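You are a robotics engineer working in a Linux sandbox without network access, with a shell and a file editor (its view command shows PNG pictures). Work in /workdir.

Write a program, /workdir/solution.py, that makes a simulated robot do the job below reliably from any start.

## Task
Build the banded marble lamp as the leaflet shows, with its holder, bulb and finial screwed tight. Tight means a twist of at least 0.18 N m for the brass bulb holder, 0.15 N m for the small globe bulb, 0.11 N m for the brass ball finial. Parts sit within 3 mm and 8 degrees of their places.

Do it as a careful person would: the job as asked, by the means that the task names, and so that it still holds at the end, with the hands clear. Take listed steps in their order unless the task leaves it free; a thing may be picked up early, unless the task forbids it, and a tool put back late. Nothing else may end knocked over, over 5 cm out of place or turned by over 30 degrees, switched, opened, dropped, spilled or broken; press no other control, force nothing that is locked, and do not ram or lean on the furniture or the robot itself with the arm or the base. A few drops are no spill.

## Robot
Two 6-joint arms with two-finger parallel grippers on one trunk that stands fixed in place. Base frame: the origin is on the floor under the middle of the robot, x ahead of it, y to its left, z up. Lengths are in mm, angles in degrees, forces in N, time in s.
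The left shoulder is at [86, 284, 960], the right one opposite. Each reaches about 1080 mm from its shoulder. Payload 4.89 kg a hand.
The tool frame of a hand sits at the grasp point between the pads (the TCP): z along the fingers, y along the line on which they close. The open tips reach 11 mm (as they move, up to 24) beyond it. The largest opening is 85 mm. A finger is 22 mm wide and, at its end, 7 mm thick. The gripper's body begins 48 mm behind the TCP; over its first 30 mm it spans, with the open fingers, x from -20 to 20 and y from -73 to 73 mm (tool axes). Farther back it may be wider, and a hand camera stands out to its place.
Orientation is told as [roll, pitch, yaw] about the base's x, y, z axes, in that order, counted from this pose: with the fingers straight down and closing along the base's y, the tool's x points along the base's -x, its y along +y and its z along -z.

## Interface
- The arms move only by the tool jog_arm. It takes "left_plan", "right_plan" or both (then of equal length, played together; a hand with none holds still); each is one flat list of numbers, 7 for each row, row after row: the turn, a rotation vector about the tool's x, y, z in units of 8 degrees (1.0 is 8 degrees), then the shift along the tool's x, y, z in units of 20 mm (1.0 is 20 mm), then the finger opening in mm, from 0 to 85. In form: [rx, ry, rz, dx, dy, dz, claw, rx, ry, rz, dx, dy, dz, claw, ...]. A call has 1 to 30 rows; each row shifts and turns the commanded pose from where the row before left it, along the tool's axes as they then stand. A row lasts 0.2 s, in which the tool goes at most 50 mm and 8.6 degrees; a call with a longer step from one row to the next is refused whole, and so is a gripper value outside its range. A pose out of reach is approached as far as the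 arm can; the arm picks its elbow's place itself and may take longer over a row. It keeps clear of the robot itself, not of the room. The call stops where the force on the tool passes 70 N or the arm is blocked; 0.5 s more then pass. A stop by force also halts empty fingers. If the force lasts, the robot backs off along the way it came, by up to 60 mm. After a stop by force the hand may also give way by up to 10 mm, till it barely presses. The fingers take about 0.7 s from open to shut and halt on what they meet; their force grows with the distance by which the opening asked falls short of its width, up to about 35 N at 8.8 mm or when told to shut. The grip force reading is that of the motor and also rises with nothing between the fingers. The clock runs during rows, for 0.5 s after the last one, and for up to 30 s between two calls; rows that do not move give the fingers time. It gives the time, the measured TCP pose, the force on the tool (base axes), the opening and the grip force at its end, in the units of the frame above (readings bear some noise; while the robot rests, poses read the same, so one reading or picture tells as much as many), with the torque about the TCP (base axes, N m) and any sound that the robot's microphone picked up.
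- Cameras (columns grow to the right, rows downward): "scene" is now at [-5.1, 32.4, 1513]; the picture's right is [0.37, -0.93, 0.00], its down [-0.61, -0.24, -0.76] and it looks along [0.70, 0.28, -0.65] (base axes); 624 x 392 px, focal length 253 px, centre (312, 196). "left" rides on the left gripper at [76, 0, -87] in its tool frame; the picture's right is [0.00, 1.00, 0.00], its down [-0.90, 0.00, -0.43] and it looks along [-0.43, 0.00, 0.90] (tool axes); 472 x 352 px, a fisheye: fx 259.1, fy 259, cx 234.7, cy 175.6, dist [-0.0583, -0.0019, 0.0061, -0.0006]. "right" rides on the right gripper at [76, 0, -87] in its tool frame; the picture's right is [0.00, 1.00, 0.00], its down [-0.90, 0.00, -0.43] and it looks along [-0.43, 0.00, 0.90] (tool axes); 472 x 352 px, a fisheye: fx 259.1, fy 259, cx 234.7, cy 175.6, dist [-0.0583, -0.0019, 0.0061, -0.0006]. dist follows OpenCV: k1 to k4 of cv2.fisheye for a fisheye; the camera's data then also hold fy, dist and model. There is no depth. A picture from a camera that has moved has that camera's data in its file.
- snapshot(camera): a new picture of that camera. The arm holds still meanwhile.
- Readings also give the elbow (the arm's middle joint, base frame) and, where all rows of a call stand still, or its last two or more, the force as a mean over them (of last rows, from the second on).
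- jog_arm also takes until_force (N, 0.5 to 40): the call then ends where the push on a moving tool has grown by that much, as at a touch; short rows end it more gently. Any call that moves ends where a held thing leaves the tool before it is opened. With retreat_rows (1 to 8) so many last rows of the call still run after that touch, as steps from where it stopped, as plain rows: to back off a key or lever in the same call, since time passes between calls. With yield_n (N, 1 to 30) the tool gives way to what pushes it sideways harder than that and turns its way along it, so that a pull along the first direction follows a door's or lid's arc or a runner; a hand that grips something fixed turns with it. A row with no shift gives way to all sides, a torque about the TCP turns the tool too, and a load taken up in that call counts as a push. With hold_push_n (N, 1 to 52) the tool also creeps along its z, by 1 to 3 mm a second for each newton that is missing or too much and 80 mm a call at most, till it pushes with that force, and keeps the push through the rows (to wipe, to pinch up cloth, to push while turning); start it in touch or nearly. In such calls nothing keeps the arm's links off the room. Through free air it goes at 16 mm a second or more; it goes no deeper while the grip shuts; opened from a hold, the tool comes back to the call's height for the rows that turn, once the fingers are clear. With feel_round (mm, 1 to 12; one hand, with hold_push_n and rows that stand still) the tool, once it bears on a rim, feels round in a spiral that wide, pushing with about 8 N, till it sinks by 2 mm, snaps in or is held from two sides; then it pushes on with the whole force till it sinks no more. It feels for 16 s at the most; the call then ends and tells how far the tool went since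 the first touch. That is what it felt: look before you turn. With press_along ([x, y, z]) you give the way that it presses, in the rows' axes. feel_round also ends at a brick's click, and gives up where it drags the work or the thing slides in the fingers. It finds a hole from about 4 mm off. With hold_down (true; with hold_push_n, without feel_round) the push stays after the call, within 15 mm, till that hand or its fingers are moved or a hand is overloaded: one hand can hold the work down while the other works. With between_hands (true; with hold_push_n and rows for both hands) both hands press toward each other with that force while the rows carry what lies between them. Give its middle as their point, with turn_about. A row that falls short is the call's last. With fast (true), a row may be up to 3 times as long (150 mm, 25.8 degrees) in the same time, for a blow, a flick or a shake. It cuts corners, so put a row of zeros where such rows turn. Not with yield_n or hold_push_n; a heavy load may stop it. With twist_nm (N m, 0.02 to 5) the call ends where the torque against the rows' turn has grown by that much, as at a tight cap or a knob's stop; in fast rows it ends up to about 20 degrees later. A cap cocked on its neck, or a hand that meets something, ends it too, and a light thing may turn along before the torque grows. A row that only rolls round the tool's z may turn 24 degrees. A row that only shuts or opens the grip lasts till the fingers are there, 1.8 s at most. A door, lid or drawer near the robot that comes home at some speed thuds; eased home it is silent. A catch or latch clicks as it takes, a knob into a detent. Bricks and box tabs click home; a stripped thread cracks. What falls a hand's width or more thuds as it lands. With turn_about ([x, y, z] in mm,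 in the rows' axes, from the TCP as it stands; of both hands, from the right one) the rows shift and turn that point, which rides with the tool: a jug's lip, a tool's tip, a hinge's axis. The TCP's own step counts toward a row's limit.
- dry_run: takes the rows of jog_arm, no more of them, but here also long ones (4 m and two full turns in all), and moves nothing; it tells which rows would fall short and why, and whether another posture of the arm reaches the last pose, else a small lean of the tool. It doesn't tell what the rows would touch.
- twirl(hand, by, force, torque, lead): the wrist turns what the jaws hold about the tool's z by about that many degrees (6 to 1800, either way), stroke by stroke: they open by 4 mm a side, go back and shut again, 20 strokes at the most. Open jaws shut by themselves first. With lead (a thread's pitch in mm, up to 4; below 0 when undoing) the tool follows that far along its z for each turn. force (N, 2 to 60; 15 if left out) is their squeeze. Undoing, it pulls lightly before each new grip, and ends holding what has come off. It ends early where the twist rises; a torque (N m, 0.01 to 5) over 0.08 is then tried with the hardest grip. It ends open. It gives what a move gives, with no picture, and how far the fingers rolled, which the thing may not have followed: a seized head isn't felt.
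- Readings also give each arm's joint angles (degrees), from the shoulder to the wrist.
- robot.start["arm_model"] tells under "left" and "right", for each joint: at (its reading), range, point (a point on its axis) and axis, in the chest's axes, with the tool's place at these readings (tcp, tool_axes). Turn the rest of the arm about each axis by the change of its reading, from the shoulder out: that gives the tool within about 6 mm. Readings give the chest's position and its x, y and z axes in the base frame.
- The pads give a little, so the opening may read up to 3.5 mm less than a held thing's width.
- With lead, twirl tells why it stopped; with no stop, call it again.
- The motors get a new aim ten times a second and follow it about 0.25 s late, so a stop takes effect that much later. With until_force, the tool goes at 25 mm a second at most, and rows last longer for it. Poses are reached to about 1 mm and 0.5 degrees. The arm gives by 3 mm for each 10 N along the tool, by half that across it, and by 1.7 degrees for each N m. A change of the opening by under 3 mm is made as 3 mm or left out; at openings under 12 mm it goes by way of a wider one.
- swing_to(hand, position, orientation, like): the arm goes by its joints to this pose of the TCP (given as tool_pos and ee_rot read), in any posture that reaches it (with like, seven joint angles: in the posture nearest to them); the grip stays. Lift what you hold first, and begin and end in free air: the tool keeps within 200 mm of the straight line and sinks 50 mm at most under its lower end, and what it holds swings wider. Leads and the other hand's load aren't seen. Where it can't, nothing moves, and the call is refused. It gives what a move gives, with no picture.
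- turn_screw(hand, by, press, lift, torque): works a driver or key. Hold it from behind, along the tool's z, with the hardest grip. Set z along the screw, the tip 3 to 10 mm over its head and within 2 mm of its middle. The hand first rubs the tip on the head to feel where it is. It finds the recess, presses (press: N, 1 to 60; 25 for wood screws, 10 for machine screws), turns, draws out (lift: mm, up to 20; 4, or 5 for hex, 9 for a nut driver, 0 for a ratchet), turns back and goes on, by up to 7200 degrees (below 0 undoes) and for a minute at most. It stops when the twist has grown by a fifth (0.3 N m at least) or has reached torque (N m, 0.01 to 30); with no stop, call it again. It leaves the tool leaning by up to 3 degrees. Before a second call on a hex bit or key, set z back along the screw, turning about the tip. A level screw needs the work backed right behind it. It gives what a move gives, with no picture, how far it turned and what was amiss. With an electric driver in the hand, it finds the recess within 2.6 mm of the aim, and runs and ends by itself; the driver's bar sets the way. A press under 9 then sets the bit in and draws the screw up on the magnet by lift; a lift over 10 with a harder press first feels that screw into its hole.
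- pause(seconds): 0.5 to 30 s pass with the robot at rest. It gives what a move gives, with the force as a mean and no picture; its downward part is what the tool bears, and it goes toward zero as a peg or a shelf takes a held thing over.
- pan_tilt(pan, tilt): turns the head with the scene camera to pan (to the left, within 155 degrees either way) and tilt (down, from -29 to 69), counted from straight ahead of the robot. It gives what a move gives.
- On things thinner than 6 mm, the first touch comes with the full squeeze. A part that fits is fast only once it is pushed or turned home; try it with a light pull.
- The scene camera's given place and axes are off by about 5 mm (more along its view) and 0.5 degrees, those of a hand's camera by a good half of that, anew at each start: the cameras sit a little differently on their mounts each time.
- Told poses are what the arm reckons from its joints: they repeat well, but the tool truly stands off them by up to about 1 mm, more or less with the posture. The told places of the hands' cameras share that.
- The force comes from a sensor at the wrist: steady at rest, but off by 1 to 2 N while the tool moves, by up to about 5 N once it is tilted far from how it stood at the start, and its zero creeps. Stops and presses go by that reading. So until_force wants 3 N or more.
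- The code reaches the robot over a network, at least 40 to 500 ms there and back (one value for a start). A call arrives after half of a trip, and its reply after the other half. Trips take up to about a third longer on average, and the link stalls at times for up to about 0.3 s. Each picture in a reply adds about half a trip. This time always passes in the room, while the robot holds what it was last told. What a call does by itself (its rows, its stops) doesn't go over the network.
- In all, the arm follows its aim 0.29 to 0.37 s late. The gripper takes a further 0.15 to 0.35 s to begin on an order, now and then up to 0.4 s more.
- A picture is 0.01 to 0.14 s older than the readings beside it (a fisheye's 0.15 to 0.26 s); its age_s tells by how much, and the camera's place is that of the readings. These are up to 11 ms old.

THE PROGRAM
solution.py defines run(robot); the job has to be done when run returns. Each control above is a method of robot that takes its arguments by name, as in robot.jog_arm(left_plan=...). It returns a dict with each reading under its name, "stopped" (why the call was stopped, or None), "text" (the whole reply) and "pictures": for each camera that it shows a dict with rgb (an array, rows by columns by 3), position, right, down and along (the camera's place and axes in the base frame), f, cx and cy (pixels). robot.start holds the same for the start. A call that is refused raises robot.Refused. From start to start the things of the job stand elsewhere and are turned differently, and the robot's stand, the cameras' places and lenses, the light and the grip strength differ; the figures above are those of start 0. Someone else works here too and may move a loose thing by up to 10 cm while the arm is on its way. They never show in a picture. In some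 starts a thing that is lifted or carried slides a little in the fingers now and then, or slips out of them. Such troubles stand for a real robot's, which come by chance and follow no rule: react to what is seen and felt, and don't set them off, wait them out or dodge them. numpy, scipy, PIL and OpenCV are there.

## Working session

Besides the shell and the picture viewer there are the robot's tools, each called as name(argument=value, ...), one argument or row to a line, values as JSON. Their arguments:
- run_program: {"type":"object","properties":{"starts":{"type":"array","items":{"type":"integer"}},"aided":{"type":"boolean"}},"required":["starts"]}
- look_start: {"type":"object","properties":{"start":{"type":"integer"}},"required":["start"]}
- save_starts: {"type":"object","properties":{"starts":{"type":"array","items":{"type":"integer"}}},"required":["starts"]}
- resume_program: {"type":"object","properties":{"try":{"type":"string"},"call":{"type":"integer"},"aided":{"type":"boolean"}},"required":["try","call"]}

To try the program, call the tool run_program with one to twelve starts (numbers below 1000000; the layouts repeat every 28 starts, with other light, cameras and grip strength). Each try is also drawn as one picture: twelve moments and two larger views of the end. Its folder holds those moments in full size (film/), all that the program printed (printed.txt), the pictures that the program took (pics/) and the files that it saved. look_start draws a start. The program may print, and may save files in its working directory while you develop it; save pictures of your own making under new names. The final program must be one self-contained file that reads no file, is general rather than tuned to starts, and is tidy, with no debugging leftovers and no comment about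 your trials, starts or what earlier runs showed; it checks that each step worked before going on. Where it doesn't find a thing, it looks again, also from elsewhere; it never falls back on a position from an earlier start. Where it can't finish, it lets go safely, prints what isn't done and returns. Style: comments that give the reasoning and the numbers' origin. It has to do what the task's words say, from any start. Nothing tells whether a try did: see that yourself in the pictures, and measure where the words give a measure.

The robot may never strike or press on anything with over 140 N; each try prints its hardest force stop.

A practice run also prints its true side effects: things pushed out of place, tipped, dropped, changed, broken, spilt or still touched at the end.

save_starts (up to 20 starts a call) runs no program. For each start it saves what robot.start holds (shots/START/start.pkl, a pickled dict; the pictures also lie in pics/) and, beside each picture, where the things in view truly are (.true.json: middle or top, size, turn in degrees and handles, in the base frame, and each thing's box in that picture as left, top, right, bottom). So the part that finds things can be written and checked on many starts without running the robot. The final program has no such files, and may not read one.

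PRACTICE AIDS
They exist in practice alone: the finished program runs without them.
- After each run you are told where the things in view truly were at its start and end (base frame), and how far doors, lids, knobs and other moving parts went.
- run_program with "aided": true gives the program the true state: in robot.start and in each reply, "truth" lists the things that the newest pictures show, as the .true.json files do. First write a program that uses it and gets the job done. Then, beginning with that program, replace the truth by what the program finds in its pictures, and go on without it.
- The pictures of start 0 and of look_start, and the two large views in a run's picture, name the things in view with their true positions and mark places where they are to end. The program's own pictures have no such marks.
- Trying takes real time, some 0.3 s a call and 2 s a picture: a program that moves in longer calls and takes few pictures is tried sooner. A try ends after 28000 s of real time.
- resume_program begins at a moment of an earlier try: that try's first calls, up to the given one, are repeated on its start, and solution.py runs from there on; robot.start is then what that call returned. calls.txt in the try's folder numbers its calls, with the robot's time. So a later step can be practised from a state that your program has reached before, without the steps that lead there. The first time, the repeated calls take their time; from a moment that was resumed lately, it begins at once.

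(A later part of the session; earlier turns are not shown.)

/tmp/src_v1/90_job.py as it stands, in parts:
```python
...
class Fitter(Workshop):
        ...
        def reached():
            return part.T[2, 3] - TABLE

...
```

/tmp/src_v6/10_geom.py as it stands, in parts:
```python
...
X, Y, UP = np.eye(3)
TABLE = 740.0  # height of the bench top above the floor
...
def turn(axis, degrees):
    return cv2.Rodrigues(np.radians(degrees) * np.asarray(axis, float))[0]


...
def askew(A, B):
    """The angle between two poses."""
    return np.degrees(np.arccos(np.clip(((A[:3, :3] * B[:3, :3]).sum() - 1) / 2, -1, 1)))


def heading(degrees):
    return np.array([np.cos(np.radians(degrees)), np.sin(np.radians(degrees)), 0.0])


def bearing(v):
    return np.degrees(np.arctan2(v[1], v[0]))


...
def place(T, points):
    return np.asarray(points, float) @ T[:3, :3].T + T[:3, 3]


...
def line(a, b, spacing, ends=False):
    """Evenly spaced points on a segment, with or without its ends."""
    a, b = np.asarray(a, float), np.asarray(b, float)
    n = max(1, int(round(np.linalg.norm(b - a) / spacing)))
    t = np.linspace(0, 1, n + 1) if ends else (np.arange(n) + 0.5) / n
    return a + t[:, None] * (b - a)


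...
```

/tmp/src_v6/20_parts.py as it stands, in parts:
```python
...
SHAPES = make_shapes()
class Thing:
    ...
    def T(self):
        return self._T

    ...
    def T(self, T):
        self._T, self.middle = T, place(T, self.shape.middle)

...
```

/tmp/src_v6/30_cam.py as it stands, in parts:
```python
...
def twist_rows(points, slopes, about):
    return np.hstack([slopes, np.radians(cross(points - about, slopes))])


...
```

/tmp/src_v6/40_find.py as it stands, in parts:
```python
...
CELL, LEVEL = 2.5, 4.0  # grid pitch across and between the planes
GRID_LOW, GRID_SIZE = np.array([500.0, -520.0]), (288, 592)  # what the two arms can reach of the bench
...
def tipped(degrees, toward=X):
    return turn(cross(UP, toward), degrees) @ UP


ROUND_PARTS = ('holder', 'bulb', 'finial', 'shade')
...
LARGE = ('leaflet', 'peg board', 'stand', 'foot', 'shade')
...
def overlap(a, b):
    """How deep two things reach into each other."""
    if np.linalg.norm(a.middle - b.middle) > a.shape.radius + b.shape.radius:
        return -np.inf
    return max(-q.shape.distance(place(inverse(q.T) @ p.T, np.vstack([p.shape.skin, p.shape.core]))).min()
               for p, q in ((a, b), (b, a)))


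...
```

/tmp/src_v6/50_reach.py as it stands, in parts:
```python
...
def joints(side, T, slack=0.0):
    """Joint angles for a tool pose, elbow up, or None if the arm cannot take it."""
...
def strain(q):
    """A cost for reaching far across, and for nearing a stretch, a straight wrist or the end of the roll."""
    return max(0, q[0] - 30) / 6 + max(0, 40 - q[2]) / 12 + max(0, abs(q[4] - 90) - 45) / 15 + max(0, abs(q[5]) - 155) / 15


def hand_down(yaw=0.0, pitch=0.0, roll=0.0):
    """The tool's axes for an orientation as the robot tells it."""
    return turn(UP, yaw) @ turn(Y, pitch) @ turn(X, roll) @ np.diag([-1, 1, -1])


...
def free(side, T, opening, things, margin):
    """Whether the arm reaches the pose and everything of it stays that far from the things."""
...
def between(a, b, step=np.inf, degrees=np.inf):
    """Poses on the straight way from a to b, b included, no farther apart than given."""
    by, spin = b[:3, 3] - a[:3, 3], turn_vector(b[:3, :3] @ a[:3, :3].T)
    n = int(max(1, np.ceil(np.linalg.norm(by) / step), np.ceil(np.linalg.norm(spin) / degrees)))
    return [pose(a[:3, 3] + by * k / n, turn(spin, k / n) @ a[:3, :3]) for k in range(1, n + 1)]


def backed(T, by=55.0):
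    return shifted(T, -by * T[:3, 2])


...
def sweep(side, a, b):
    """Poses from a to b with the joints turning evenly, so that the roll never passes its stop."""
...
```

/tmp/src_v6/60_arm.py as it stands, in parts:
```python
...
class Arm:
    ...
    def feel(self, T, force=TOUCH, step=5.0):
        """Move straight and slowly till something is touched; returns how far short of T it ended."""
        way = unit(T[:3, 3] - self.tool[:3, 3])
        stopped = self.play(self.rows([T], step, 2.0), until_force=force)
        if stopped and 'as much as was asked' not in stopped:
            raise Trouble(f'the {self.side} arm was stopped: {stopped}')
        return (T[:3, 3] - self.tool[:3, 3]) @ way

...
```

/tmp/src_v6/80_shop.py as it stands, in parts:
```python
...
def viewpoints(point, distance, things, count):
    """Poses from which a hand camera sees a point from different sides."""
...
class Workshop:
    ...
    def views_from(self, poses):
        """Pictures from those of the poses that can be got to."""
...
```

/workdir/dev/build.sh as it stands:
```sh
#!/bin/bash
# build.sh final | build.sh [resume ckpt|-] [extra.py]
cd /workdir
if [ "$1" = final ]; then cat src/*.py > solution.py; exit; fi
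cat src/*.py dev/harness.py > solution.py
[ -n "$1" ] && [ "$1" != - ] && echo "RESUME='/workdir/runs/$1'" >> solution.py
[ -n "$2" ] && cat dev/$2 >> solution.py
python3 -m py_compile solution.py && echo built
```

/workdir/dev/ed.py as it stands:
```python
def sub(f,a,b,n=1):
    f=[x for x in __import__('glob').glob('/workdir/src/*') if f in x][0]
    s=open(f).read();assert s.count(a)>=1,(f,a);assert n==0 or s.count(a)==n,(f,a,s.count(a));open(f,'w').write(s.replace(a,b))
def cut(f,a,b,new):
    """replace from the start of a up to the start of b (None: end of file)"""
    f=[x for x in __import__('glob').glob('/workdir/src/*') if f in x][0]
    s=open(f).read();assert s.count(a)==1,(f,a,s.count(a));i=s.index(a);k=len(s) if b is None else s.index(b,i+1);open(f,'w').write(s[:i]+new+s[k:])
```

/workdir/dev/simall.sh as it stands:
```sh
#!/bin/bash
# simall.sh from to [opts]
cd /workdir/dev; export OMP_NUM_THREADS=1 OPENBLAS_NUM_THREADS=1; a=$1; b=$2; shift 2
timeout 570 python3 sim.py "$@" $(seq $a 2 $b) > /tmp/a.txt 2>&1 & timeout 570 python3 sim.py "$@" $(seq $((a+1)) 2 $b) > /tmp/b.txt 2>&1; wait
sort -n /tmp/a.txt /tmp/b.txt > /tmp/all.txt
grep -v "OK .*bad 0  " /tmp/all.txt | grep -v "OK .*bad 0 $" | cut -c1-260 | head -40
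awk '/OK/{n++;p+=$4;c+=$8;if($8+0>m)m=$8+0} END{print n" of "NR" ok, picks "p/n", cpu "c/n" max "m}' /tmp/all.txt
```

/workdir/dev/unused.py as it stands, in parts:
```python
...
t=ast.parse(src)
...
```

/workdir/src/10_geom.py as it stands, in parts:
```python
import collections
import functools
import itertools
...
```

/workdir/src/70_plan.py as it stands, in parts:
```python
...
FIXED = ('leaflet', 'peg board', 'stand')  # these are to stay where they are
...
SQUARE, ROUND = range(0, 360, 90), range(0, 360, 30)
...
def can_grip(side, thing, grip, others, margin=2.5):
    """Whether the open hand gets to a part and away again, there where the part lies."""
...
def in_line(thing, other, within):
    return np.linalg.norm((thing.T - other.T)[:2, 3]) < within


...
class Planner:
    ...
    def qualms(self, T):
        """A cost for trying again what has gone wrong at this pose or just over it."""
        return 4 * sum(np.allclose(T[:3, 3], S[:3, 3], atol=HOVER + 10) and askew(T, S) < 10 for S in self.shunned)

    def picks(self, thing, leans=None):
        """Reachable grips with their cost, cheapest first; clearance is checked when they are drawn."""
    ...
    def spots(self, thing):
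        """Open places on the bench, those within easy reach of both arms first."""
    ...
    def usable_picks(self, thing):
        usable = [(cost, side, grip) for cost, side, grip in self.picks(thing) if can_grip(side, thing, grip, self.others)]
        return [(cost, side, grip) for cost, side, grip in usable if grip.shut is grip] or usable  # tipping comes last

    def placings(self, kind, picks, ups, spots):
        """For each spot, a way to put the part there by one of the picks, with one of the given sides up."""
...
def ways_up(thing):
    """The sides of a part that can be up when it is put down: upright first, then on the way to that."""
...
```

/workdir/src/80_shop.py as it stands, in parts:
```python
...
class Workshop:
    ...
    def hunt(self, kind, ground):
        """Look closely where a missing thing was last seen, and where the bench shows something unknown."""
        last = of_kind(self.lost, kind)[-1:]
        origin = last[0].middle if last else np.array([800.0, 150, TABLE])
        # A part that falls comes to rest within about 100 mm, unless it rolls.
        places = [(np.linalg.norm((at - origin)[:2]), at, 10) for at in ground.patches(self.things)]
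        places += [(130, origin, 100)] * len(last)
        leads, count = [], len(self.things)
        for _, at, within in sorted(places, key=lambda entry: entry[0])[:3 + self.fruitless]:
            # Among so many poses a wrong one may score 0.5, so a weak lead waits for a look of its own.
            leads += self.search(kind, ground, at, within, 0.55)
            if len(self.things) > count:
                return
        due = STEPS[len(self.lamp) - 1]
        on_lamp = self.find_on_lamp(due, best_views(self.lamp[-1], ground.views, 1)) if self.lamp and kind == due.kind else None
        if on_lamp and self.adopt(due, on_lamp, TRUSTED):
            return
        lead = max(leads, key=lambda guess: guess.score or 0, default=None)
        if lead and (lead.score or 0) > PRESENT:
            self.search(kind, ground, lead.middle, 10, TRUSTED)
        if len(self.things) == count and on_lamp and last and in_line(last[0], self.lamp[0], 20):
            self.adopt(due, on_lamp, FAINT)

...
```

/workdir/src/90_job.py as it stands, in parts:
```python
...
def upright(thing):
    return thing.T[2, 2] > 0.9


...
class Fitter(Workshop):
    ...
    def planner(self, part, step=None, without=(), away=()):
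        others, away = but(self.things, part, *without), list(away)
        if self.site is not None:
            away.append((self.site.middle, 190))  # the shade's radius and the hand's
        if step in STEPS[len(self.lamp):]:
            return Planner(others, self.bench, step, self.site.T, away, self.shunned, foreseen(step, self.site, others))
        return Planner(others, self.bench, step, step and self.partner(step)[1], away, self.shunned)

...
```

View /tmp/m1.png

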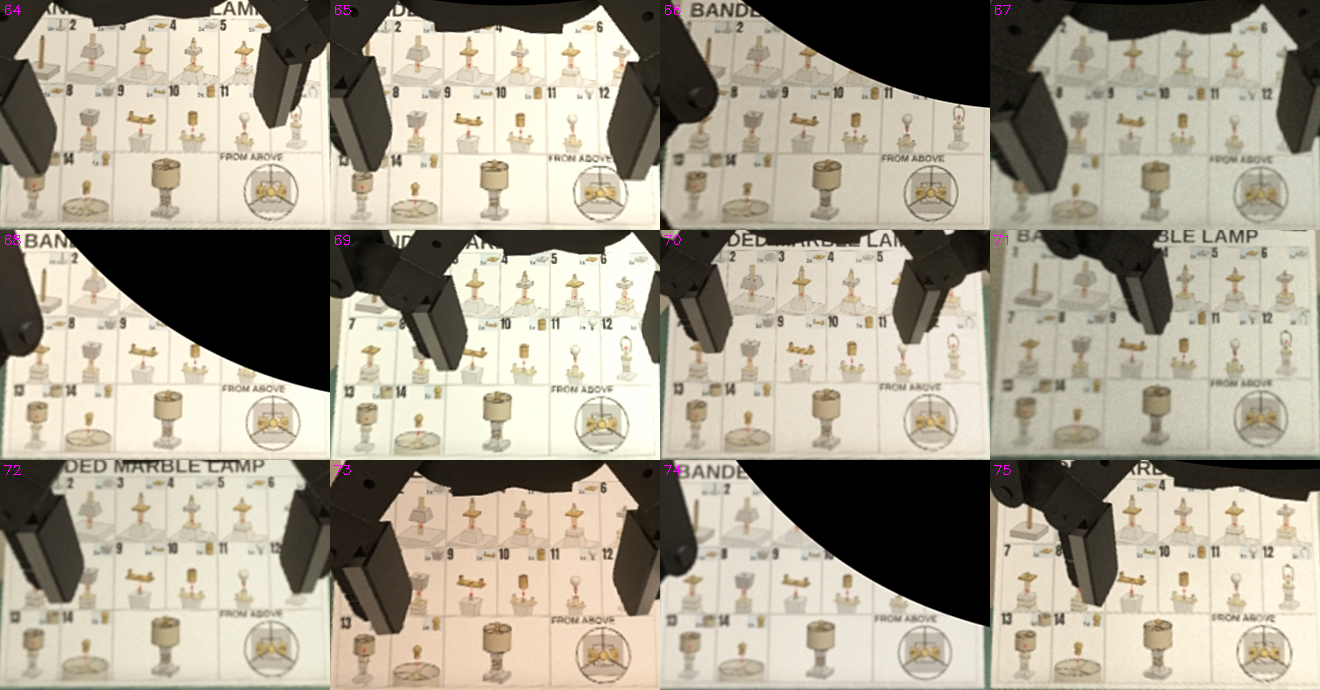

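View /tmp/m.png

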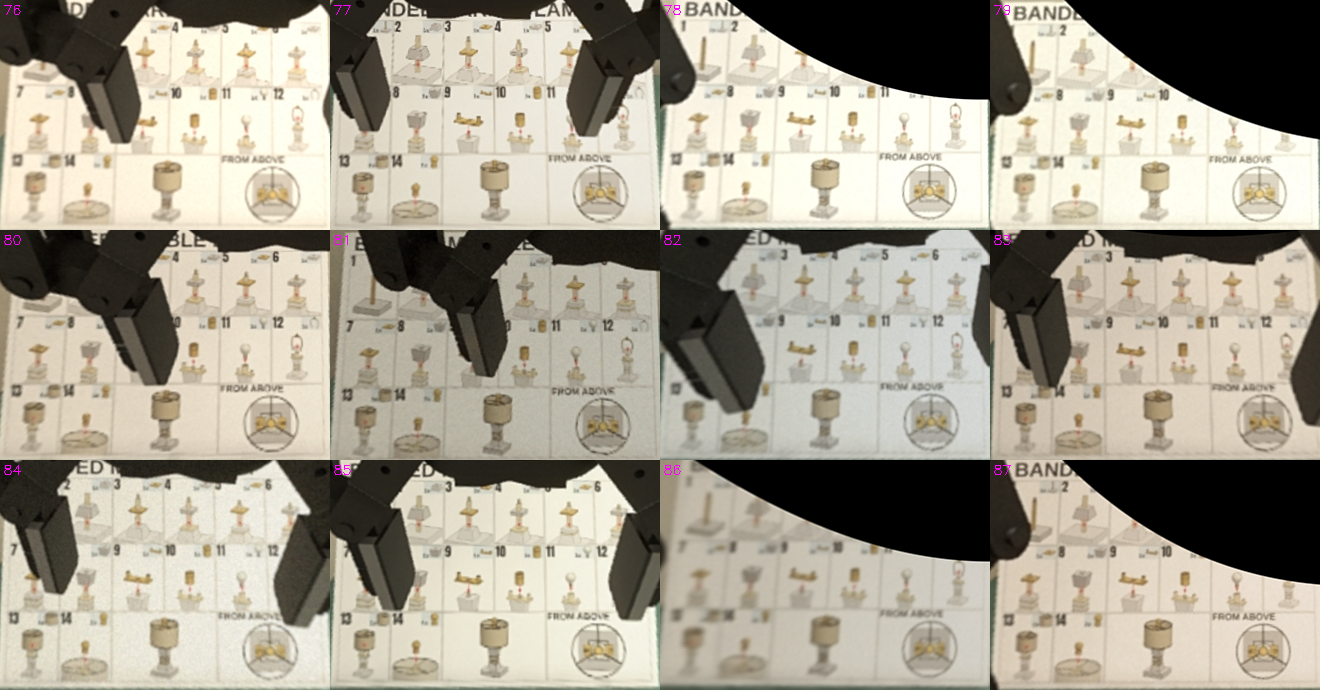

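```bash
cd /workdir/src; awk 'length>128{print FILENAME": "FNR": "$0}' *.py
```

```text
10_geom.py: 168:         self.tubes += [np.r_[p, UP, np.interp(p[2], (z0, z1), radii), side] for p in line(a, b, self.spacing) for side in (-1, 1)]
10_geom.py: 227:             found.append((t[:, :3] + t[:, 6:7] * outward, t[:, 3:6], outward, away[:, 0] > t[:, 6] + 0.15 * np.linalg.norm(sight, axis=1)))
30_cam.py: 304:                     rows, index = np.hstack([twist_rows(points, slopes, things[i].middle), rows]), np.r_[6 * i + np.arange(6), index]
40_find.py: 170:     ups = [UP, -UP][:1 + (most == 180)] + [tipped(a, heading(toward)) for a in range(15, min(most + 1, 180), 15) for toward in towards]
40_find.py: 202: KIT = LARGE + ('harp', 'short block', 'tall block', 'thin block', 'thin block', 'band', 'band', 'band', 'saddle', 'holder', 'bulb', 'finial')
50_reach.py: 105:         self.planes = np.array([np.resize(solid.planes, (most, 4)) - [0, 0, 0, margin] for solid, margin in zip(solids, margins)])
50_reach.py: 232:             poses = (between(start, up[0], 20) if out else []) + up[not out:] + up[-1:] + sweep(side, up[-1], down[-1]) + down[::-1]
70_plan.py: 199:     near = [other for other in others if overlap(thing, other) < (-12 if (thing.kind, other.kind) == ('band', 'peg board') else -2)]
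70_plan.py: 209:     others = [other for other in others if other.kind not in FIXED and not (in_line(thing, other, 5) and other.T[2, 3] < thing.T[2, 3])]
70_plan.py: 238:                     awkward = int(T[2, 0] < -0.1) + int(T[2, 2] > -0.6) + 1.5 * (grip.lean is None) + askew(grip.G, grip.shut.G) / 10
70_plan.py: 304:                     if joints(side, backed(T)) is not None and not self.qualms(T) and can_grip(side, there, grip.shut, self.others, 8):
70_plan.py: 318:                 if far > 15 and gap > 10 and any(can_grip(side, there, grip, self.others, 6) for _, side, grip in self.picks(there)):
70_plan.py: 322:         hands = [turn(heading(toward), lean) @ hand_down(yaw) for lean in (0, 25, 50) for toward in range(0, 360 if lean else 1, 45)
70_plan.py: 332:                     if (not self.qualms(first) and all(free(side, T, 0, self.others, 2) for T in [first] + between(first, last, 25))
70_plan.py: 358:     yaws = [bearing(thing.T[2, :3])] if thing.kind in ROUND_PARTS else {'saddle': (0, 180), 'harp': (90, 270)}.get(thing.kind, SQUARE)
80_shop.py: 183:         views = views + self.views_from(viewpoints(place(base, (step.rests + 10) * UP), 150 + SHAPES[step.kind].radius, self.things, 2))
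90_job.py: 367:         for side, grip, there in planner.placings(thing.kind, planner.usable_picks(thing), ways_up(thing), planner.spots(thing)):
```

```bash
cd /workdir/dev; cat > /tmp/e.py <<'E'
from ed import *
sub('10_geom','import collections\n','''"""Build the banded marble lamp.

The hand cameras survey the bench, and a shape model of every part is fitted to the edges in
their pictures. The foot is stood where both arms can work on it, and parts that lie on their
side are stood upright. Then the leaflet's steps follow in order: each part is picked up, seen
in one picture with the lamp, and lowered by touch; holder, bulb and finial are twirled till
the twist is reached. Every move is checked by sight or feel. Where a check fails, the robot
empties its hands, surveys the bench anew and plans again.
"""

import collections
''')
sub('10_geom',"""        self.tubes += [np.r_[p, UP, np.interp(p[2], (z0, z1), radii), side] for p in line(a, b, self.spacing) for side in (-1, 1)]
""","""        self.tubes += [np.r_[p, UP, np.interp(p[2], (z0, z1), radii), side]
                       for p in line(a, b, self.spacing) for side in (-1, 1)]
""")
sub('10_geom',"""            found.append((t[:, :3] + t[:, 6:7] * outward, t[:, 3:6], outward, away[:, 0] > t[:, 6] + 0.15 * np.linalg.norm(sight, axis=1)))
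""","""            from_aside = away[:, 0] > t[:, 6] + 0.15 * np.linalg.norm(sight, axis=1)  # end on, a tube shows no flanks
            found.append((t[:, :3] + t[:, 6:7] * outward, t[:, 3:6], outward, from_aside))
""")
sub('30_cam',"""                    rows, index = np.hstack([twist_rows(points, slopes, things[i].middle), rows]), np.r_[6 * i + np.arange(6), index]
""","""                    rows = np.hstack([twist_rows(points, slopes, things[i].middle), rows])
                    index = np.r_[6 * i + np.arange(6), index]
""")
sub('40_find',"""    ups = [UP, -UP][:1 + (most == 180)] + [tipped(a, heading(toward)) for a in range(15, min(most + 1, 180), 15) for toward in towards]
""","""    ups = [UP, -UP] if most == 180 else [UP]
    ups += [tipped(a, heading(toward)) for a in range(15, min(most + 1, 180), 15) for toward in towards]
""")
sub('40_find',"""KIT = LARGE + ('harp', 'short block', 'tall block', 'thin block', 'thin block', 'band', 'band', 'band', 'saddle', 'holder', 'bulb', 'finial')
""","""KIT = LARGE + ('harp', 'short block', 'tall block', 'thin block', 'thin block', 'band', 'band', 'band',
               'saddle', 'holder', 'bulb', 'finial')
""")
sub('50_reach',"""        self.planes = np.array([np.resize(solid.planes, (most, 4)) - [0, 0, 0, margin] for solid, margin in zip(solids, margins)])
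""","""        self.planes = np.array([np.resize(solid.planes, (most, 4)) - [0, 0, 0, margin]
                                for solid, margin in zip(solids, margins)])
""")
sub('50_reach',"""            poses = (between(start, up[0], 20) if out else []) + up[not out:] + up[-1:] + sweep(side, up[-1], down[-1]) + down[::-1]
""","""            poses = between(start, up[0], 20) + up if out else up[1:]
            poses += up[-1:] + sweep(side, up[-1], down[-1]) + down[::-1]
""")
sub('70_plan',"""    near = [other for other in others if overlap(thing, other) < (-12 if (thing.kind, other.kind) == ('band', 'peg board') else -2)]
""","""    near = [other for other in others
            if overlap(thing, other) < (-12 if (thing.kind, other.kind) == ('band', 'peg board') else -2)]
""")
sub('70_plan',"""    others = [other for other in others if other.kind not in FIXED and not (in_line(thing, other, 5) and other.T[2, 3] < thing.T[2, 3])]
""","""    others = [other for other in others
              if other.kind not in FIXED and not (in_line(thing, other, 5) and other.T[2, 3] < thing.T[2, 3])]
""")
sub('70_plan',"""                    awkward = int(T[2, 0] < -0.1) + int(T[2, 2] > -0.6) + 1.5 * (grip.lean is None) + askew(grip.G, grip.shut.G) / 10
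                    shallow = 2 * (thing.kind == 'saddle' and grip.width > 12)  # the pads get only 4 mm of its plate
                    options.append((strain(q) + awkward + shallow + self.qualms(T), side, grip))
""","""                    awkward = int(T[2, 0] < -0.1) + int(T[2, 2] > -0.6)
                    makeshift = 1.5 * (grip.lean is None) + askew(grip.G, grip.shut.G) / 10
                    shallow = 2 * (thing.kind == 'saddle' and grip.width > 12)  # the pads get only 4 mm of its plate
                    options.append((strain(q) + awkward + makeshift + shallow + self.qualms(T), side, grip))
""")
sub('70_plan',"""                    if joints(side, backed(T)) is not None and not self.qualms(T) and can_grip(side, there, grip.shut, self.others, 8):
""","""                    if (joints(side, backed(T)) is not None and not self.qualms(T)
                            and can_grip(side, there, grip.shut, self.others, 8)):
""")
sub('70_plan',"""                if far > 15 and gap > 10 and any(can_grip(side, there, grip, self.others, 6) for _, side, grip in self.picks(there)):
""","""                if far > 15 and gap > 10 and any(can_grip(side, there, grip, self.others, 6)
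                                                 for _, side, grip in self.picks(there)):
""")
sub('70_plan',"""        hands = [turn(heading(toward), lean) @ hand_down(yaw) for lean in (0, 25, 50) for toward in range(0, 360 if lean else 1, 45)
                 for yaw in range(0, 360, 45)]
""","""        hands = [turn(heading(toward), lean) @ hand_down(yaw)
                 for lean in (0, 25, 50) for toward in range(0, 360 if lean else 1, 45) for yaw in range(0, 360, 45)]
""")
sub('70_plan',"""                    if (not self.qualms(first) and all(free(side, T, 0, self.others, 2) for T in [first] + between(first, last, 25))
""","""                    if (not self.qualms(first)
                            and all(free(side, T, 0, self.others, 2) for T in [first] + between(first, last, 25))
""")
sub('70_plan',"""    yaws = [bearing(thing.T[2, :3])] if thing.kind in ROUND_PARTS else {'saddle': (0, 180), 'harp': (90, 270)}.get(thing.kind, SQUARE)
""","""    sides = {'saddle': (0, 180), 'harp': (90, 270)}.get(thing.kind, SQUARE)
    yaws = [bearing(thing.T[2, :3])] if thing.kind in ROUND_PARTS else sides
""")
sub('80_shop',"""        views = views + self.views_from(viewpoints(place(base, (step.rests + 10) * UP), 150 + SHAPES[step.kind].radius, self.things, 2))
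""","""        point = place(base, (step.rests + 10) * UP)
        views = views + self.views_from(viewpoints(point, 150 + SHAPES[step.kind].radius, self.things, 2))
""")
sub('80_shop',"""        origin = last[0].middle if last else np.array([800.0, 150, TABLE])
""","""        origin = last[0].middle if last else np.r_[GRID_LOW + CELL * np.array(GRID_SIZE) / 2, TABLE]
""")
sub('90_job',"""        for side, grip, there in planner.placings(thing.kind, planner.usable_picks(thing), ways_up(thing), planner.spots(thing)):
""","""        picks = planner.usable_picks(thing)
        for side, grip, there in planner.placings(thing.kind, picks, ways_up(thing), planner.spots(thing)):
""")
E
PYTHONPATH=/workdir/dev python3 /tmp/e.py; python3 unused.py; ./simall.sh 0 27; rm -rf /tmp/src_v7; cp -r ../src /tmp/src_v7; ./build.sh -
```

```text
unused def run
2447 lines; >120: 37 >130: 0 >135 0 128
3 OK   picks 19 sim 1058s cpu 14s bad 0 {'the left arm finds no free way': 1} 
28 of 28 ok, picks 18.4286, cpu 18.75 max 26
built
```

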